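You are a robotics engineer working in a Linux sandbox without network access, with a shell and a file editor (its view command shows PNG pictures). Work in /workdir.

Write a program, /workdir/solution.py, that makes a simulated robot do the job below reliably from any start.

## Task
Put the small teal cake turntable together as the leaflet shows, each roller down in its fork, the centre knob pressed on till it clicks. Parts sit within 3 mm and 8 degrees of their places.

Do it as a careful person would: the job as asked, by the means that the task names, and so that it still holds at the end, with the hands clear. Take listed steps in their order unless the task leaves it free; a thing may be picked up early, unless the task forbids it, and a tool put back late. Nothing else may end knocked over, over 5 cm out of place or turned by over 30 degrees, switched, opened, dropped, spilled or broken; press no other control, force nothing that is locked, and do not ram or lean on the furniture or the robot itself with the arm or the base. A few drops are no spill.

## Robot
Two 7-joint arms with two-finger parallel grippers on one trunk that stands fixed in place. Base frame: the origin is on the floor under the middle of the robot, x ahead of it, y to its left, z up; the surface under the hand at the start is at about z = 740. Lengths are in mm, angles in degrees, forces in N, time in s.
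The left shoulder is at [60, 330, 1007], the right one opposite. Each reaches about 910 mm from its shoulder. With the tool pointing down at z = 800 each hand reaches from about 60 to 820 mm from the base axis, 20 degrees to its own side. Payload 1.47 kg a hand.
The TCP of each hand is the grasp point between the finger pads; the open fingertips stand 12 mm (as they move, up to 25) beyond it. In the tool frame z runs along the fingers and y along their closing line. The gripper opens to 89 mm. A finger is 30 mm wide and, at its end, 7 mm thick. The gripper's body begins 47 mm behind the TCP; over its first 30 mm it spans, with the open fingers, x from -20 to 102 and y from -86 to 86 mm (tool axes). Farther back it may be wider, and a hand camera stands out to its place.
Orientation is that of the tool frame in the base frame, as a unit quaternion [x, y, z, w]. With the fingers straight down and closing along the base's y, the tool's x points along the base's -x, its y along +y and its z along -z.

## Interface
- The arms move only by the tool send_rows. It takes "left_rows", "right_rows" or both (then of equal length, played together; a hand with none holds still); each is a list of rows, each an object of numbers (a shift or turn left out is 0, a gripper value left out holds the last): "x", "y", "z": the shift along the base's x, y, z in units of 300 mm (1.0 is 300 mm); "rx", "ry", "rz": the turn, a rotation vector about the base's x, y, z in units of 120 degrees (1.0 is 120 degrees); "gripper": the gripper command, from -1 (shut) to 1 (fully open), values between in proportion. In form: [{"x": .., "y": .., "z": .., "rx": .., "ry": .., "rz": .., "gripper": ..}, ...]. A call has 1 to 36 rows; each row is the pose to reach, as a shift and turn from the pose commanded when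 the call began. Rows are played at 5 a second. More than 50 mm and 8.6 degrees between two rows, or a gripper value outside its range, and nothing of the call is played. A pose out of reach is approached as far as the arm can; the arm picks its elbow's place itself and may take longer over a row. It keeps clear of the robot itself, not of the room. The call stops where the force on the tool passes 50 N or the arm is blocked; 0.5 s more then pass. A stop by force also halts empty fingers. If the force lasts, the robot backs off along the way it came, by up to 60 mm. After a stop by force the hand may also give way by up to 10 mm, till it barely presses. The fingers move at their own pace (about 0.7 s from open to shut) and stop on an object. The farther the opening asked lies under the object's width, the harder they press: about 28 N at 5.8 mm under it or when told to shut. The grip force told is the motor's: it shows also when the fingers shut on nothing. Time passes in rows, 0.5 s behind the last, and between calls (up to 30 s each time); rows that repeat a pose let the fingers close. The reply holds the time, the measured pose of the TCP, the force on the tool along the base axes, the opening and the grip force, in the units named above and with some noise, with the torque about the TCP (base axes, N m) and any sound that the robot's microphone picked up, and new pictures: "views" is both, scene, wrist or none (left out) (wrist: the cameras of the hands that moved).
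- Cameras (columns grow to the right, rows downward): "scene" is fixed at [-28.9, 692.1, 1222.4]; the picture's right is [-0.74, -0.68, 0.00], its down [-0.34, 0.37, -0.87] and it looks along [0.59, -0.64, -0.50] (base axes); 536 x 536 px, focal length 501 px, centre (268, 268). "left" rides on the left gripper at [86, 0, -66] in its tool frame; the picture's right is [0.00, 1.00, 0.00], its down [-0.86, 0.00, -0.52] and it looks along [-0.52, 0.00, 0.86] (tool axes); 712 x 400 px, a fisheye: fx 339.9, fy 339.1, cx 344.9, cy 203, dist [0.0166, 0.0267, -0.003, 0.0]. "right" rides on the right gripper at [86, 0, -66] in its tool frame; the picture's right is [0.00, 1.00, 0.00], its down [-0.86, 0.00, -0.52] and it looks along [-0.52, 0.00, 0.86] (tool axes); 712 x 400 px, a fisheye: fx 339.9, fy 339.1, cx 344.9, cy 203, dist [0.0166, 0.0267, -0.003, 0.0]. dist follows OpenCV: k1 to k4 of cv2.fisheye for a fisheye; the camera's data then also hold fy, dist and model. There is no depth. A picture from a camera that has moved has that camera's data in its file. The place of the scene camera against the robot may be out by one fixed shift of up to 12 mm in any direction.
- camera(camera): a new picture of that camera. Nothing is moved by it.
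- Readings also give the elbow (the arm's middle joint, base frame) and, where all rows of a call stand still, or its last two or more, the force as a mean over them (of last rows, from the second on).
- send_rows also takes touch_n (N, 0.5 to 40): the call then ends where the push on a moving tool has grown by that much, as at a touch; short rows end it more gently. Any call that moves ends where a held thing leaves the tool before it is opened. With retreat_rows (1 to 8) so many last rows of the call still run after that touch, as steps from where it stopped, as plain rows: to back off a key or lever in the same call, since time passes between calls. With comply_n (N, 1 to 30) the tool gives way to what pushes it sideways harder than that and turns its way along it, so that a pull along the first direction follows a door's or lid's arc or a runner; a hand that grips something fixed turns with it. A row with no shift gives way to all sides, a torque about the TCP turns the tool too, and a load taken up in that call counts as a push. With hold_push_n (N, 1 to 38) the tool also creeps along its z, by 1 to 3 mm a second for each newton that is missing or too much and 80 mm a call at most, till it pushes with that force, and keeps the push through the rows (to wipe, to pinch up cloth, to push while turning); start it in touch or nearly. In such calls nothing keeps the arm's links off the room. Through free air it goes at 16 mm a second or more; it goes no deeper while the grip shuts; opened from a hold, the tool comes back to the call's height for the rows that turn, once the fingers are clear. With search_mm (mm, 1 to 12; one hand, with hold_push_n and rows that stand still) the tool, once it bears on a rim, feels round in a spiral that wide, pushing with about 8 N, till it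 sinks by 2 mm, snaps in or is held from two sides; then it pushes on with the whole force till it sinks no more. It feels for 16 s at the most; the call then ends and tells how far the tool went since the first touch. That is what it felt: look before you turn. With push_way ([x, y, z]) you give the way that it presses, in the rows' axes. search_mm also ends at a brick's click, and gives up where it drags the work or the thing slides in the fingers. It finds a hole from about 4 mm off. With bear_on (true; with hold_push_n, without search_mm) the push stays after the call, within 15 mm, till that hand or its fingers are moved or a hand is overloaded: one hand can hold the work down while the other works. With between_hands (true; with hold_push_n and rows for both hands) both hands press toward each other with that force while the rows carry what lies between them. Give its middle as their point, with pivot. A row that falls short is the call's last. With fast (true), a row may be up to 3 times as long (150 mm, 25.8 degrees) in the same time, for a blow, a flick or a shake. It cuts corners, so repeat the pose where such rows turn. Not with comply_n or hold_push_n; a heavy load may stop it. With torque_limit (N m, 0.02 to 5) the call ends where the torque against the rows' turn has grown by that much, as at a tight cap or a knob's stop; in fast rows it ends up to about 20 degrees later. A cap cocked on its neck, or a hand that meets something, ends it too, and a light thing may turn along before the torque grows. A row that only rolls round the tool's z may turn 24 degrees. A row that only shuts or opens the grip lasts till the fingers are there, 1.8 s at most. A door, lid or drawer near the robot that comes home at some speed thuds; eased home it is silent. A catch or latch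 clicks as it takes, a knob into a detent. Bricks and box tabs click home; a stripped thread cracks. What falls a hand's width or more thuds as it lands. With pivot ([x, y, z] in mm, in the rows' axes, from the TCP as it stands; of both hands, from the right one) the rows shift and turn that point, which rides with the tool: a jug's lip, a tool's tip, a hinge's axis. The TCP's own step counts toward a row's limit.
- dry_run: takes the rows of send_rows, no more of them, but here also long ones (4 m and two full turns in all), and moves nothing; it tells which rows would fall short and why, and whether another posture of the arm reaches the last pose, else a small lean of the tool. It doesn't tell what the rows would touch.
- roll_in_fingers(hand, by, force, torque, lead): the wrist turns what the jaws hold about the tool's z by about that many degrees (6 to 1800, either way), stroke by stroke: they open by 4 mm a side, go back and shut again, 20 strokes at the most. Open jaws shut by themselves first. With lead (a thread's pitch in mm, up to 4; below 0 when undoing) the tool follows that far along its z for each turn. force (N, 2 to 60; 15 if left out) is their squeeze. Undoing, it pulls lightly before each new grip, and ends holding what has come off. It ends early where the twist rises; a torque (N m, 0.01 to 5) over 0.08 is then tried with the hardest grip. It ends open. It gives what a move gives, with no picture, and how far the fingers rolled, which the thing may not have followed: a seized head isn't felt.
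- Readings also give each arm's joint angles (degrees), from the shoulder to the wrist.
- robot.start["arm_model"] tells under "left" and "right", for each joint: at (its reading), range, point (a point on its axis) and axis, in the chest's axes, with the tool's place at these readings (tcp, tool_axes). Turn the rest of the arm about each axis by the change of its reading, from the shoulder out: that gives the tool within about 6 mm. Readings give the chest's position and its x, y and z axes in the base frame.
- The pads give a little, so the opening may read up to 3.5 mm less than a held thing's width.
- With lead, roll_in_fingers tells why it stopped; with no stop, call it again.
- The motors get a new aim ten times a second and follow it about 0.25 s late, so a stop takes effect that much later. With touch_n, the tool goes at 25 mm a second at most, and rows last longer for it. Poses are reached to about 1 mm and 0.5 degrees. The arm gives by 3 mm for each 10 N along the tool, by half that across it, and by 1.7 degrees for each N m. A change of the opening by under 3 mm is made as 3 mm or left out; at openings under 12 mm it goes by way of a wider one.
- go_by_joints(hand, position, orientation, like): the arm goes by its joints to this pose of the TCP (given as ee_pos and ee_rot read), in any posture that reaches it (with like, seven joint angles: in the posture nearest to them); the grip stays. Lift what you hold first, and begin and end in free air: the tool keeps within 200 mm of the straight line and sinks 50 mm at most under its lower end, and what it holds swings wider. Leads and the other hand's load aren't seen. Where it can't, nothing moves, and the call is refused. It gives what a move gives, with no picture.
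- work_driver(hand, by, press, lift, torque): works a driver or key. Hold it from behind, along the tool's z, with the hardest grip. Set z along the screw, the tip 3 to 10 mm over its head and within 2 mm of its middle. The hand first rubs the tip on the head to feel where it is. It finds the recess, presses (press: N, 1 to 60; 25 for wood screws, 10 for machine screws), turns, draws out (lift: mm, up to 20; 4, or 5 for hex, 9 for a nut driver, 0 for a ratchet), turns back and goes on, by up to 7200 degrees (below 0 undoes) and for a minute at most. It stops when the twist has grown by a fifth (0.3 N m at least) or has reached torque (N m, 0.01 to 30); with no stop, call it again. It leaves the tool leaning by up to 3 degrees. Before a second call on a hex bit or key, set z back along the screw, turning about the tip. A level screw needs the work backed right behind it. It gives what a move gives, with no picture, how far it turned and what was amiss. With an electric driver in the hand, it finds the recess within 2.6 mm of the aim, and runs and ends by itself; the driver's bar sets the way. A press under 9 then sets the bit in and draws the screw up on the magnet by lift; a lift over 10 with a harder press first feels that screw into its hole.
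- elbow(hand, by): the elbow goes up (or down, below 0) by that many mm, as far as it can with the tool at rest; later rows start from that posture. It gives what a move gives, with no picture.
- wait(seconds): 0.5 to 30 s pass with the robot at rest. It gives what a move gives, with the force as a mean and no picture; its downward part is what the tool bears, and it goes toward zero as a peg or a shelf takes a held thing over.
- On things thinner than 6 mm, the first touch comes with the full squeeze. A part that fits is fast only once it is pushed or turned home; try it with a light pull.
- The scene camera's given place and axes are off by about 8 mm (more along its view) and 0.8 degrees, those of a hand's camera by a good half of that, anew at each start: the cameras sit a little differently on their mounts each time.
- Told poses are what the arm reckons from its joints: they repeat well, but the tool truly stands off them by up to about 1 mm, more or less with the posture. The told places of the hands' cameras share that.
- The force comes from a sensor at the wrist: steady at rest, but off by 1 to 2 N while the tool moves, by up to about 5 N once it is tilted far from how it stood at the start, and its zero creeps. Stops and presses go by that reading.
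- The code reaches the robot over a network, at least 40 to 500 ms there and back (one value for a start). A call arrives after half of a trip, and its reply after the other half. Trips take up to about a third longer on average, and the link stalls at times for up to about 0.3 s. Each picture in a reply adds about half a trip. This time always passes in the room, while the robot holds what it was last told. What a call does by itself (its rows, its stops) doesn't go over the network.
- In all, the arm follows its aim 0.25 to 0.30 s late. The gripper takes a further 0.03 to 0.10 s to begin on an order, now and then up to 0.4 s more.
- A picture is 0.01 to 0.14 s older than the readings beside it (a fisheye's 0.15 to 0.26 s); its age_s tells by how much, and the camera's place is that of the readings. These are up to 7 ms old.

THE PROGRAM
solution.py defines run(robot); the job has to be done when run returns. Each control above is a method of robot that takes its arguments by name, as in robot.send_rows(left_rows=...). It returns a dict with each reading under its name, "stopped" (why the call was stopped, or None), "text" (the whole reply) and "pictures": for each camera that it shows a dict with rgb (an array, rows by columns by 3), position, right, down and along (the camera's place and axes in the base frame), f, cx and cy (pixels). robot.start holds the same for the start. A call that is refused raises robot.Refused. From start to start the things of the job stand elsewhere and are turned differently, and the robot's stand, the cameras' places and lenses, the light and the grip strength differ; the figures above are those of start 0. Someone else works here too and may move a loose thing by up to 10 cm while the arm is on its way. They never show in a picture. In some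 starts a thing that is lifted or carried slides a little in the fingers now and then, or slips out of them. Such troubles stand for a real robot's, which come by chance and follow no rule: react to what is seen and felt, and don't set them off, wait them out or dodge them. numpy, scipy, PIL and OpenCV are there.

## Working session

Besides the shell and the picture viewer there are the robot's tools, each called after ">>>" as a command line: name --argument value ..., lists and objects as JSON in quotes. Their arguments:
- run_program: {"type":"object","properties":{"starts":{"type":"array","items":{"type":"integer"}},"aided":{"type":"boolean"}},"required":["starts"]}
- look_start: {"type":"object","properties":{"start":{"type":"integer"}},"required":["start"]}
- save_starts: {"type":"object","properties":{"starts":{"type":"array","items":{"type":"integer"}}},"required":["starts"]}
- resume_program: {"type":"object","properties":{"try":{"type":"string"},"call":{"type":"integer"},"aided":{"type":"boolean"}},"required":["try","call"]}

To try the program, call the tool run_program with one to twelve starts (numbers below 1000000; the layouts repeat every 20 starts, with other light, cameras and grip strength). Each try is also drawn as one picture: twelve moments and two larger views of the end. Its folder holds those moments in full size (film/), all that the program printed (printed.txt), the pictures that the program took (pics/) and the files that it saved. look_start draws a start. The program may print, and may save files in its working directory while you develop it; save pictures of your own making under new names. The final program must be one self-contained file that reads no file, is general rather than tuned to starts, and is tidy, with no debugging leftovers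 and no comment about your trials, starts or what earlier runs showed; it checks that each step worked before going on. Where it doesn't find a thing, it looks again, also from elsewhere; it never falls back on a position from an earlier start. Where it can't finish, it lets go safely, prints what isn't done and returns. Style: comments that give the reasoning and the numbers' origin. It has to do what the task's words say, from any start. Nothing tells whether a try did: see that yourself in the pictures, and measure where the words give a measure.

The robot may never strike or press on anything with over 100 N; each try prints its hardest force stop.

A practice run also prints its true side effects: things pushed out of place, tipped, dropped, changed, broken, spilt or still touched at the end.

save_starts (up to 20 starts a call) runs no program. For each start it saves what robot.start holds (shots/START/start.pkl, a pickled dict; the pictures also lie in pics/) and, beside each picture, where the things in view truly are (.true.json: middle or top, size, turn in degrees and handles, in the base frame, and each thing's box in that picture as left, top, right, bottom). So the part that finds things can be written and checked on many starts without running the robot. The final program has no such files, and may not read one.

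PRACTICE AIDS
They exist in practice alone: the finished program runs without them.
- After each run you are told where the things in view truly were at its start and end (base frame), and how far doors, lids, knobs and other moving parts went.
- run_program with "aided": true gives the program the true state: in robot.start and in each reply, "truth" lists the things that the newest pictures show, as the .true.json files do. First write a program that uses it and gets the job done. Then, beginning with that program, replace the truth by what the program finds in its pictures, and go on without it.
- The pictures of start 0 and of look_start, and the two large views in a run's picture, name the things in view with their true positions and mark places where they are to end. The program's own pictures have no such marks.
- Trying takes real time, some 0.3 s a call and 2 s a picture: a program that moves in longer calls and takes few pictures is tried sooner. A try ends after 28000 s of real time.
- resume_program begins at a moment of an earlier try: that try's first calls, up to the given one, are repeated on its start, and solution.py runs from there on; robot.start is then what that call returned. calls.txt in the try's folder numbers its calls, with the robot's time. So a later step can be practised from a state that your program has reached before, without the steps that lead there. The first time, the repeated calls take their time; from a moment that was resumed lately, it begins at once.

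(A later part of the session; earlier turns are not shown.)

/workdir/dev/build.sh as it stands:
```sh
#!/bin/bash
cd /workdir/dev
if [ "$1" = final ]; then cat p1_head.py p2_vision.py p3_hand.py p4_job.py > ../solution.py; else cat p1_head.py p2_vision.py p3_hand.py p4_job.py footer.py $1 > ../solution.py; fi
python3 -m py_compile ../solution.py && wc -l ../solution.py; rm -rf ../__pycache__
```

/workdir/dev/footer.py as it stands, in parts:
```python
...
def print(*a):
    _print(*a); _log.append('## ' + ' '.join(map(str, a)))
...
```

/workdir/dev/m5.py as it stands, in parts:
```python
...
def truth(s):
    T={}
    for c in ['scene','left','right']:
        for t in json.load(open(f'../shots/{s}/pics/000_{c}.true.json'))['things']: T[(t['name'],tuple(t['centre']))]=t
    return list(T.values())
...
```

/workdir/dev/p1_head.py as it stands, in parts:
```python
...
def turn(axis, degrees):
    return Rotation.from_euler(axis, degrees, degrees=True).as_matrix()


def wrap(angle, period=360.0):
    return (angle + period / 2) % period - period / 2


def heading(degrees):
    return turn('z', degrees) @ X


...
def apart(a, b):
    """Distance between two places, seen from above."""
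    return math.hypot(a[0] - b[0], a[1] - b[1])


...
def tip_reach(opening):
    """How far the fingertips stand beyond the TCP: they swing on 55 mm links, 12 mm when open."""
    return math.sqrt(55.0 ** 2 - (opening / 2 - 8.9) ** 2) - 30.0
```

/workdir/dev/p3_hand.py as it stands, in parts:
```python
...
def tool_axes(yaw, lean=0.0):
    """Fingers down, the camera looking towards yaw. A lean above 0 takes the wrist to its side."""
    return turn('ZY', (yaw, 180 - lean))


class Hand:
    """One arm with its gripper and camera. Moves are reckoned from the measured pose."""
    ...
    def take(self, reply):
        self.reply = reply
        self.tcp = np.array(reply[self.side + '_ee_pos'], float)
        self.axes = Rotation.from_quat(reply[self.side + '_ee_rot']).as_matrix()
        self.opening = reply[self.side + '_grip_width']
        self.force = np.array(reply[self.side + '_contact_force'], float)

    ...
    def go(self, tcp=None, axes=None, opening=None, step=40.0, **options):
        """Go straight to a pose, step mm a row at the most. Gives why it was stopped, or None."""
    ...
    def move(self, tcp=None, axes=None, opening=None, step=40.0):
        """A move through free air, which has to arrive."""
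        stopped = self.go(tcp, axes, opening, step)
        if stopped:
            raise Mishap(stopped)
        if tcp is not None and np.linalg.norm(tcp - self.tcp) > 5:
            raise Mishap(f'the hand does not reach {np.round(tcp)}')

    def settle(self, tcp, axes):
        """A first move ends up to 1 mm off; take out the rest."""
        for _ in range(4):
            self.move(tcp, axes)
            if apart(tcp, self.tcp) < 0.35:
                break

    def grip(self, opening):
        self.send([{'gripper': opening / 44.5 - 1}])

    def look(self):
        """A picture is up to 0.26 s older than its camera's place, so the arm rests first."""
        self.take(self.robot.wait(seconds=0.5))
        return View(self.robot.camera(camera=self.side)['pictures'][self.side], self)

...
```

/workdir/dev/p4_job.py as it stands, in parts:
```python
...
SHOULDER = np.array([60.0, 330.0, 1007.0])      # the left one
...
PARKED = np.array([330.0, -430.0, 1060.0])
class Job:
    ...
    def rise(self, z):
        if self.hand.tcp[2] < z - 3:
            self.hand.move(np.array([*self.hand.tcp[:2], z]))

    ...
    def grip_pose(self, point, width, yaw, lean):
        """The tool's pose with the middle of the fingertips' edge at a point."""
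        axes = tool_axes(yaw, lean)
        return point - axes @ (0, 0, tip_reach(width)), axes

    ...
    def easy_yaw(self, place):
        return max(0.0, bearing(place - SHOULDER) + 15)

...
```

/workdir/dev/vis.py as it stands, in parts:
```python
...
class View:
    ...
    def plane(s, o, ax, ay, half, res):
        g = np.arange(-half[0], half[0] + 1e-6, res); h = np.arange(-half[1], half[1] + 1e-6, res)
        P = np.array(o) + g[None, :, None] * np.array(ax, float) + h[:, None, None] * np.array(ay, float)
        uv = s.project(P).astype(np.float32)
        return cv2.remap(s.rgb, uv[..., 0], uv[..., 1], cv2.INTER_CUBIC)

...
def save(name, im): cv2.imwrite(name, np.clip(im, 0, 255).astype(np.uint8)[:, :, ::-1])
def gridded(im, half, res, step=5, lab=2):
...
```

```bash
cd /workdir/dev
cat > ex7.py <<'E'

def _run(robot):
    L, R = Hand(robot, 'left'), Hand(robot, 'right')
    R.move(PARKED, tool_axes(-30))
    L.take(robot.go_by_joints(hand='left', position=[420, 200, 1050], orientation=Rotation.from_matrix(tool_axes(15, 0)).as_quat().tolist(), like=[43, -18, -50, 126, -13, 76, -165]))
    out = []
    R.move(np.array([400, -200, 1060.]), tool_axes(-90, 0)); print(R.reply['right_joint angles'])
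    R.move(np.array([400, -120, 1130.]), tool_axes(-90, -55)) if 0 else None
    R.take(robot.go_by_joints(hand='right', position=[400, -120, 1130], orientation=Rotation.from_matrix(tool_axes(-90, -59)).as_quat().tolist()))
    print(R.tcp, R.reply['right_joint angles'])
    for yaw, w in ((0, 32), (45, 32), (90, 32), (180, 32), (270, 32), (270, 46), (270, 89)):
        L.move(np.array([400, 170, 1100.]), tool_axes((yaw + L.yaw) / 2 if yaw > 100 else yaw, 0), w)
        L.move(np.array([400, 170, 1100.]), tool_axes(yaw, 0), w)
        R.look(); out.append((L.tcp, L.axes, L.opening))
    _pickle.dump(out, open('left.pkl', 'wb'))
E
./build.sh ex7.py; python3 - <<'E'
from m5 import *
for s in range(20):
    T=truth(s); G={t['name']:np.array(t['centre']) for t in T}
    R=np.array([t['centre'] for t in T if t['name']=='turntable roller'])
    L=G['turntable leaflet']; yaw=[t['yaw'] for t in T if t['name']=='turntable leaflet']; sz=[t['size'] for t in T if t['name']=='turntable leaflet']
    b=np.array([L[0]-72,L[1]+210])
    print(s,b,yaw[0],'foot',G['turntable foot'][:2]-b,'rollers',sorted((R[:,:2]-b).astype(int).tolist(),key=lambda p:p[1])[:3],'bush',G['bronze bush'][:2]-b,'knob',G['centre knob'][:2]-b,'plat',G['small platter'][:2]-b,'cage',G['roller cage'][:2]-b, 'tin',G.get('cocoa tin',np.zeros(3))[:2]-b)
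print(sz)
E
```

```text
789 ../solution.py
0 [647. 235.] -90.0 foot [-144. -107.] rollers [[-25, 64], [33, 90], [-24, 118]] bush [-243. -228.] knob [-162. -230.] plat [-190.  107.] cage [-160. -335.] tin [-265.  345.]
1 [697. 235.] -90.0 foot [-107.  -93.] rollers [[10, 56], [67, 85], [8, 110]] bush [-202. -227.] knob [-256. -313.] plat [-141.  122.] cage [-101. -397.] tin [-265.  345.]
2 [627. 187.] -90.0 foot [-106. -131.] rollers [[29, 108], [87, 135], [29, 162]] bush [-43.  -5.] knob [-222. -123.] plat [-129.  175.] cage [-113. -376.] tin [-245.  393.]
3 [596. 322.] -90.0 foot [-126. -157.] rollers [[14, 39], [70, 69], [10, 93]] bush [-258. -129.] knob [-234.   15.] plat [-131.  146.] cage [-151. -361.] tin [-264.  358.]
4 [647. 235.] -90.0 foot [-156. -123.] rollers [[9, 53], [69, 75], [13, 107]] bush [ -39. -230.] knob [-273. -222.] plat [-135.  109.] cage [-166. -369.] tin [-265.  345.]
5 [547. 285.] -90.0 foot [-104. -133.] rollers [[10, 80], [66, 112], [6, 134]] bush [-254. -330.] knob [-236. -145.] plat [-154.   97.] cage [-126. -387.] tin [-265.  345.]
6 [586. 233.] -87.0 foot [-117. -116.] rollers [[-4, 117], [59, 128], [10, 169]] bush [ -97. -231.] knob [-246.  -88.] plat [-168.  131.] cage [-146. -337.] tin [-254.  397.]
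7 [569. 200.] -89.0 foot [-113. -131.] rollers [[27, 104], [87, 129], [30, 158]] bush [-192. -272.] knob [ -85. -250.] plat [-119.  142.] cage [-116. -390.] tin [-237.  380.]
8 [647. 235.] -90.0 foot [-143. -112.] rollers [[-2, 64], [49, 104], [-14, 117]] bush [-236. -232.] knob [-256. -319.] plat [-199.  118.] cage [-113. -285.] tin [-265.  345.]
9 [540. 219.] -91.0 foot [-151. -176.] rollers [[15, 83], [72, 111], [13, 137]] bush [-267. -218.] knob [ -37. -232.] plat [-149.   70.] cage [-163. -362.] tin [-258.  361.]
10 [647. 285.] -90.0 foot [-188. -232.] rollers [[-3, 56], [58, 75], [4, 110]] bush [ -59. -247.] knob [-172.  -77.] plat [-171.   96.] cage [-165. -428.] tin [-265.  345.]
11 [647. 235.] -90.0 foot [-131. -155.] rollers [[1, 76], [59, 104], [0, 130]] bush [-265.  -58.] knob [ -39. -277.] plat [-159.   87.] cage [-131. -395.] tin [-265.  345.]
12 [634. 227.] -91.0 foot [-117. -140.] rollers [[9, 94], [68, 118], [12, 148]] bush [-240.  -86.] knob [-52. 216.] plat [-141.   62.] cage [-169. -375.] tin [-252.  353.]
13 [547. 235.] -90.0 foot [-120. -153.] rollers [[6, 56], [57, 94], [-6, 109]] bush [-233. -254.] knob [-238. -318.] plat [-166.  122.] cage [-109. -355.] tin [-265.  345.]
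14 [647. 235.] -90.0 foot [-130. -126.] rollers [[9, 60], [67, 87], [9, 114]] bush [-239. -265.] knob [-133. -272.] plat [-125.  117.] cage [-181. -399.] tin [-265.  345.]
15 [633. 201.] -93.0 foot [-124. -143.] rollers [[7, 77], [64, 106], [5, 131]] bush [-249. -165.] knob [-252.  -93.] plat [-142.  107.] cage [-200. -339.] tin [-251.  379.]
16 [634. 258.] -89.0 foot [-187. -146.] rollers [[26, 40], [80, 74], [19, 94]] bush [-68. -89.] knob [-256. -320.] plat [-149.   70.] cage [-122. -361.] tin [-252.  372.]
17 [647. 235.] -90.0 foot [-155. -138.] rollers [[18, 46], [77, 73], [19, 100]] bush [-231. -378.] knob [-274.  -72.] plat [-129.   91.] cage [-105. -354.] tin [-265.  345.]
18 [634. 227.] -88.0 foot [-123.  -69.] rollers [[26, 102], [85, 129], [27, 156]] bush [-248.   35.] knob [-91.  40.] plat [-135.  188.] cage [-150. -293.] tin [-252.  403.]
19 [547. 235.] -90.0 foot [-133. -117.] rollers [[-21, 43], [38, 66], [-18, 97]] bush [-274. -397.] knob [-280. -166.] plat [-171.  156.] cage [-144. -329.] tin [-265.  345.]
[[420.0, 145.0, 287.0]]
```

>>> run_program --starts '[0]' --aided true

```text
start 0: the program ran to its end; ended at 44 s after 32 calls; force stops 0; side effects: none; picture: runs/015_start0/film.png
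truly, at the start (base frame, mm): turntable foot middle [503.0, 128.0, 771.0], turned -84.0 degrees; bronze bush middle [404.0, 7.0, 749.0], turned -75.0 degrees; roller cage middle [487.0, -100.0, 749.0], turned -1.0 degrees; turntable roller middle [623.0, 407.0, 759.0], turned -90.0 degrees; turntable roller middle [623.0, 353.0, 759.0], turned -90.0 degrees; turntable roller middle [622.0, 299.0, 759.0], turned -90.0 degrees; turntable roller middle [681.0, 379.0, 759.0], turned -90.0 degrees; turntable roller middle [680.0, 325.0, 759.0], turned -90.0 degrees; small platter middle [457.0, 342.0, 749.0], turned 100.0 degrees; centre knob middle [485.0, 5.0, 747.0], turned 159.0 degrees; turntable leaflet middle [719.0, 25.0, 883.0], turned -90.0 degrees; cocoa tin middle [382.0, 580.0, 804.0], turned -90.0 degrees; silicone seal middle [545.0, -329.0, 784.0], turned -90.0 degrees; roller holder middle [652.0, 353.0, 746.0], turned -90.0 degrees; nozzle holder middle [545.0, -365.0, 762.0], turned -90.0 degrees; star nozzle middle [545.0, -399.0, 774.0], turned -90.0 degrees
truly, at the end (base frame, mm): turntable foot middle [503.0, 128.0, 771.0], turned -84.0 degrees; bronze bush middle [404.0, 7.0, 749.0], turned -75.0 degrees; roller cage middle [487.0, -100.0, 749.0], turned -1.0 degrees; turntable roller middle [623.0, 407.0, 759.0], turned -90.0 degrees; turntable roller middle [623.0, 353.0, 759.0], turned -90.0 degrees; turntable roller middle [622.0, 299.0, 759.0], turned -90.0 degrees; turntable roller middle [681.0, 379.0, 759.0], turned -90.0 degrees; turntable roller middle [680.0, 325.0, 759.0], turned -90.0 degrees; small platter middle [457.0, 342.0, 749.0], turned 100.0 degrees; centre knob middle [485.0, 5.0, 747.0], turned 159.0 degrees;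 silicone seal middle [545.0, -329.0, 784.0], turned -90.0 degrees; turntable leaflet middle [719.0, 25.0, 883.0], turned -90.0 degrees
[-10.7, -25.1, 25.7, 123.1, 10.3, 80.1, -79.2]
[ 400.5 -119.8 1130. ] [20.2, -28.0, -14.1, 133.6, 54.8, 73.4, -99.5]
```

```bash
cd /workdir/dev && cat > m6.py <<'E'
from vis import *
P=pickle.load(open('../runs/015_start0/views.pkl','rb')); L=pickle.load(open('../runs/015_start0/left.pkl','rb'))
ims=[]
for p,(tcp,ax,w) in zip(P,L):
    v=View(p); im=v.plane(tcp+np.array([0,0,70]),[1,0,0],[0,0,-1],(130,110),0.6)
    im=255*(np.clip(im,0,255)/255)**0.6
    ims.append(gridded(im,(130,110),0.6,step=20,lab=1))
ims.append(ims[0]*0)
save('a.png',np.vstack([np.hstack(ims[:4]),np.hstack(ims[4:])]))
E
python3 m6.py
```

```text
(no output)
```

View /workdir/dev/a.png

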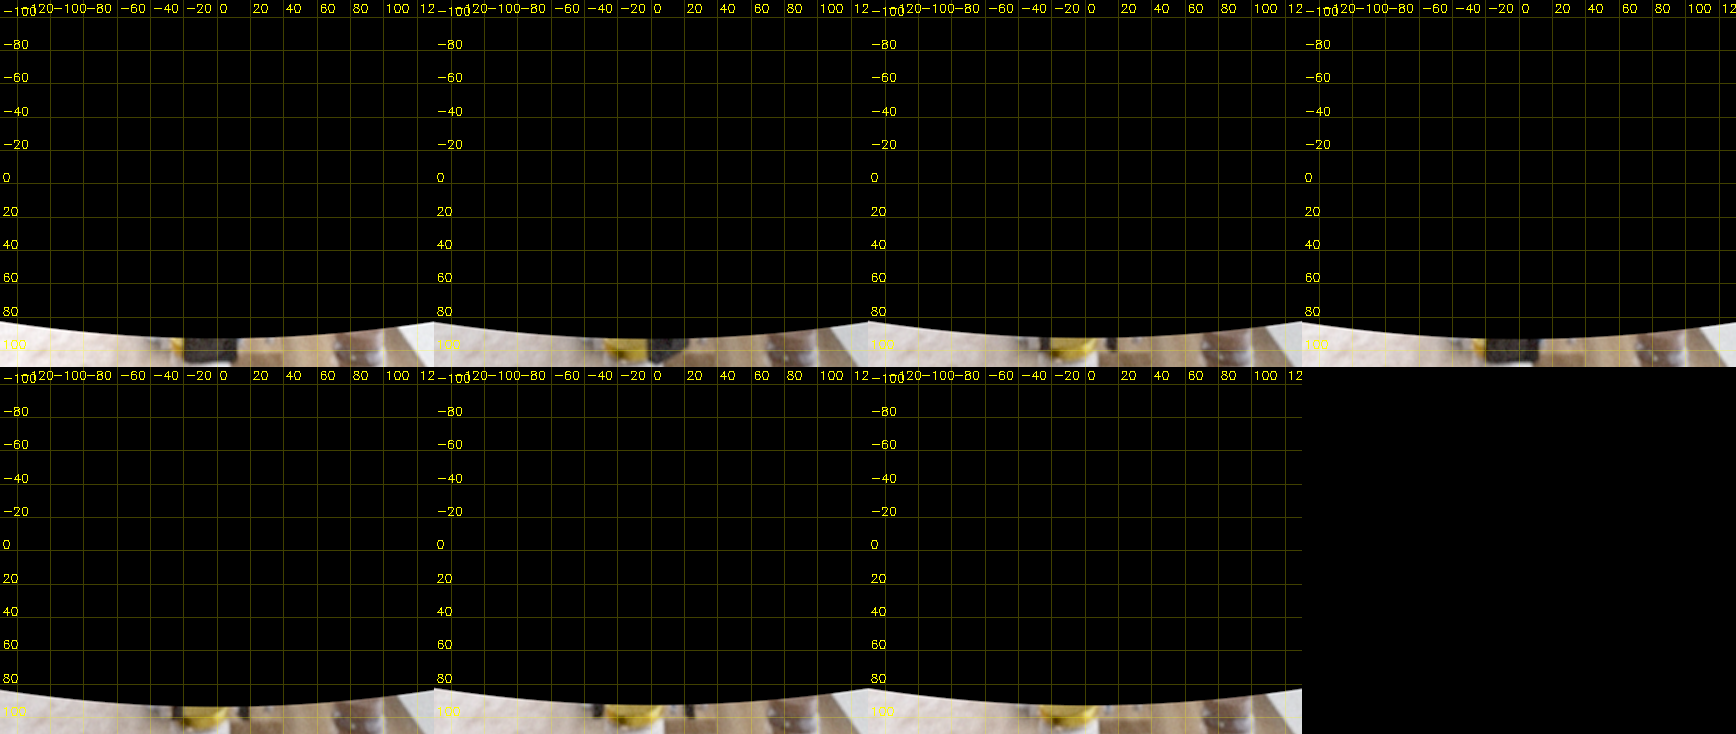

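```bash
cd /workdir/dev && python3 - <<'E'
s=open('ex7.py').read()
s=s.replace("""    R.move(np.array([400, -200, 1060.]), tool_axes(-90, 0)); print(R.reply['right_joint angles'])
    R.move(np.array([400, -120, 1130.]), tool_axes(-90, -55)) if 0 else None
""","").replace("position=[400, -120, 1130]","position=[400, -110, 1200]").replace("tool_axes(-90, -59)","tool_axes(90, 59)")
open('ex7.py','w').write(s)
E
./build.sh ex7.py
```

```text
787 ../solution.py
```

>>> run_program --starts '[0]' --aided true

```text
start 0: the program ran to its end; ended at 46 s after 31 calls; force stops 0; side effects: none; picture: runs/016_start0/film.png
truly, at the start (base frame, mm): turntable foot middle [503.0, 128.0, 771.0], turned -84.0 degrees; bronze bush middle [404.0, 7.0, 749.0], turned -75.0 degrees; roller cage middle [487.0, -100.0, 749.0], turned -1.0 degrees; turntable roller middle [623.0, 407.0, 759.0], turned -90.0 degrees; turntable roller middle [623.0, 353.0, 759.0], turned -90.0 degrees; turntable roller middle [622.0, 299.0, 759.0], turned -90.0 degrees; turntable roller middle [681.0, 379.0, 759.0], turned -90.0 degrees; turntable roller middle [680.0, 325.0, 759.0], turned -90.0 degrees; small platter middle [457.0, 342.0, 749.0], turned 100.0 degrees; centre knob middle [485.0, 5.0, 747.0], turned 159.0 degrees; turntable leaflet middle [719.0, 25.0, 883.0], turned -90.0 degrees; cocoa tin middle [382.0, 580.0, 804.0], turned -90.0 degrees; silicone seal middle [545.0, -329.0, 784.0], turned -90.0 degrees; roller holder middle [652.0, 353.0, 746.0], turned -90.0 degrees; nozzle holder middle [545.0, -365.0, 762.0], turned -90.0 degrees; star nozzle middle [545.0, -399.0, 774.0], turned -90.0 degrees
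truly, at the end (base frame, mm): turntable foot middle [503.0, 128.0, 771.0], turned -84.0 degrees; bronze bush middle [404.0, 7.0, 749.0], turned -75.0 degrees; roller cage middle [487.0, -100.0, 749.0], turned -1.0 degrees; turntable roller middle [623.0, 407.0, 759.0], turned -90.0 degrees; turntable roller middle [623.0, 353.0, 759.0], turned -90.0 degrees; turntable roller middle [622.0, 299.0, 759.0], turned -90.0 degrees; turntable roller middle [681.0, 379.0, 759.0], turned -90.0 degrees; turntable roller middle [680.0, 325.0, 759.0], turned -90.0 degrees; small platter middle [457.0, 342.0, 749.0], turned 100.0 degrees; centre knob middle [485.0, 5.0, 747.0], turned 159.0 degrees; turntable leaflet middle [719.0, 25.0, 883.0], turned -90.0 degrees
[ 400.  -109.2 1200.3] [-6.3, -27.0, 6.3, 122.7, 61.9, 87.6, 84.3]
```

```bash
cd /workdir/dev && sed -i 's/015_start0/016_start0/g' m6.py && python3 m6.py
```

```text
(no output)
```

View /workdir/dev/a.png

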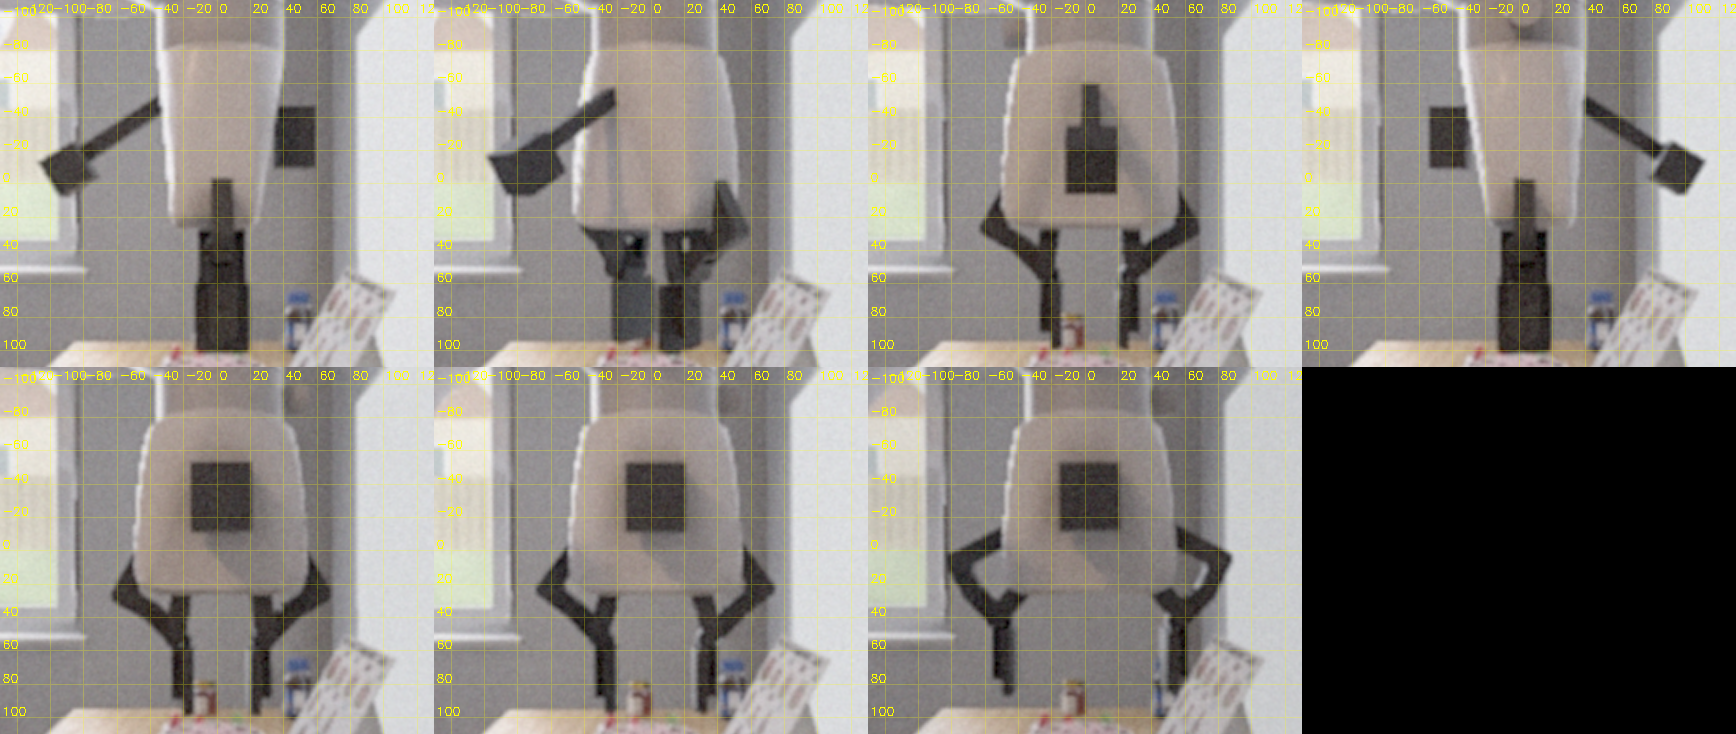

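```bash
cd /workdir/dev
cat > ex8.py <<'E'

def _run(robot):
    job = Job(robot); hand = job.hand
    Hand(robot, 'right').move(PARKED, tool_axes(-30))
    def home():
        job.rise(900); hand.move(np.array([400, 250, 950.]), None, 60)
        hand.take(robot.go_by_joints(hand='left', position=[420, 250, 970], orientation=Rotation.from_matrix(tool_axes(15, -10)).as_quat().tolist(), like=[48, -17, -41, 128, -7, 75, -153]))
    known = {}
    def truth(name, near=None):
        r = robot.camera(camera='left')
        for t in r['truth']:
            if t['name'] != 'turntable roller': known[t['name']] = t
        ts = [t for t in r['truth'] if t['name'] == name]
        if near is not None: ts.sort(key=lambda t: np.linalg.norm(np.array(t['centre']) - near))
        return ts[0] if ts else known.get(name)
    for t in robot.start['truth']: known[t['name']] = t
    rl = sorted([t for t in robot.start['truth'] if t['name'] == 'turntable roller'], key=lambda t: t['centre'][0] - 0.3 * t['centre'][1])
    if rl: known['turntable roller'] = rl[0]
    for name, width, depth in (('bronze bush', 22, 6), ('roller cage', 36, 2), ('turntable roller', 22, 5), ('small platter', 35, 0), ('centre knob', 22, 4)):
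        home(); truth(name)
        if name not in known: continue
        c = np.array(known[name]['centre'], float)
        try:
            yaw = job.easy_yaw(c); lean = 0
            if apart(c, SHOULDER) > 680: continue
            hand.move(np.array([c[0] - 30, c[1], 900]), tool_axes(yaw), width + 10); hand.move(c + (0, 0, 85))
            t = truth(name, c); c = np.array(t['centre'], float)
            if 'roller' in name and 'cage' not in name: yaw = wrap(t['yaw'] + 90, 180)
            if 'cage' in name: c -= 1.6 * heading(wrap(t['yaw'], 72)) * 0
            p, axes = job.grip_pose(c - depth * Z, width, yaw, 0)
            if 'platter' in name:
                yaw = wrap(t['yaw'] - 90 - 80, 180) + 80; axes = tool_axes(yaw, -35)
                p = c + 4.5 * Z + 1.6 * heading(yaw + 180) - axes @ (-15, 0, tip_reach(34))
            hand.move(p + (0, 0, 50), axes); hand.settle(p + (0, 0, 22), axes); hand.go(p, step=4, touch_n=6); hand.grip(width - 6)
            p = hand.tcp; t = truth(name, c); rel0 = np.array(t['centre']) - hand.tcp; y0 = t['yaw']
            print(name, 'gripped', hand.opening, t['centre'])
            hand.move(p + (0, 0, 45), step=12)
            last = np.zeros(3)
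            for k in range(8):
                t = truth(name, hand.tcp); rel = (np.array(t['centre']) - hand.tcp - rel0) @ turn('z', yaw)
                if np.linalg.norm(rel - last) > 1.8 or t['tilt'] > 1: print('  ', k, 'slid', rel.round(1), 'tilt', t['tilt'], 'yaw', t['yaw'] - y0, hand.opening)
                last = rel
                hand.move(p + (-30 if 'turntable' in name else 0, 70 * (-1) ** k * (k < 7), 45), step=20)
            hand.move(p + (0, 0, 45)); hand.move(p + (0, 0, 15)); hand.go(p, step=3, touch_n=4); hand.grip(width + 10); hand.move(p + (0, 0, 40))
        except Mishap as m:
            at = hand.tcp; hand.take(robot.wait(seconds=2)); job.rise(900); t = truth(name, at)
            print('   MISHAP', name, str(m)[:70], 'at', at - p, 'ends', np.array(t['centre']) - at * (1, 1, 0), t['tilt'])
E
./build.sh ex8.py
```

```text
821 ../solution.py
```

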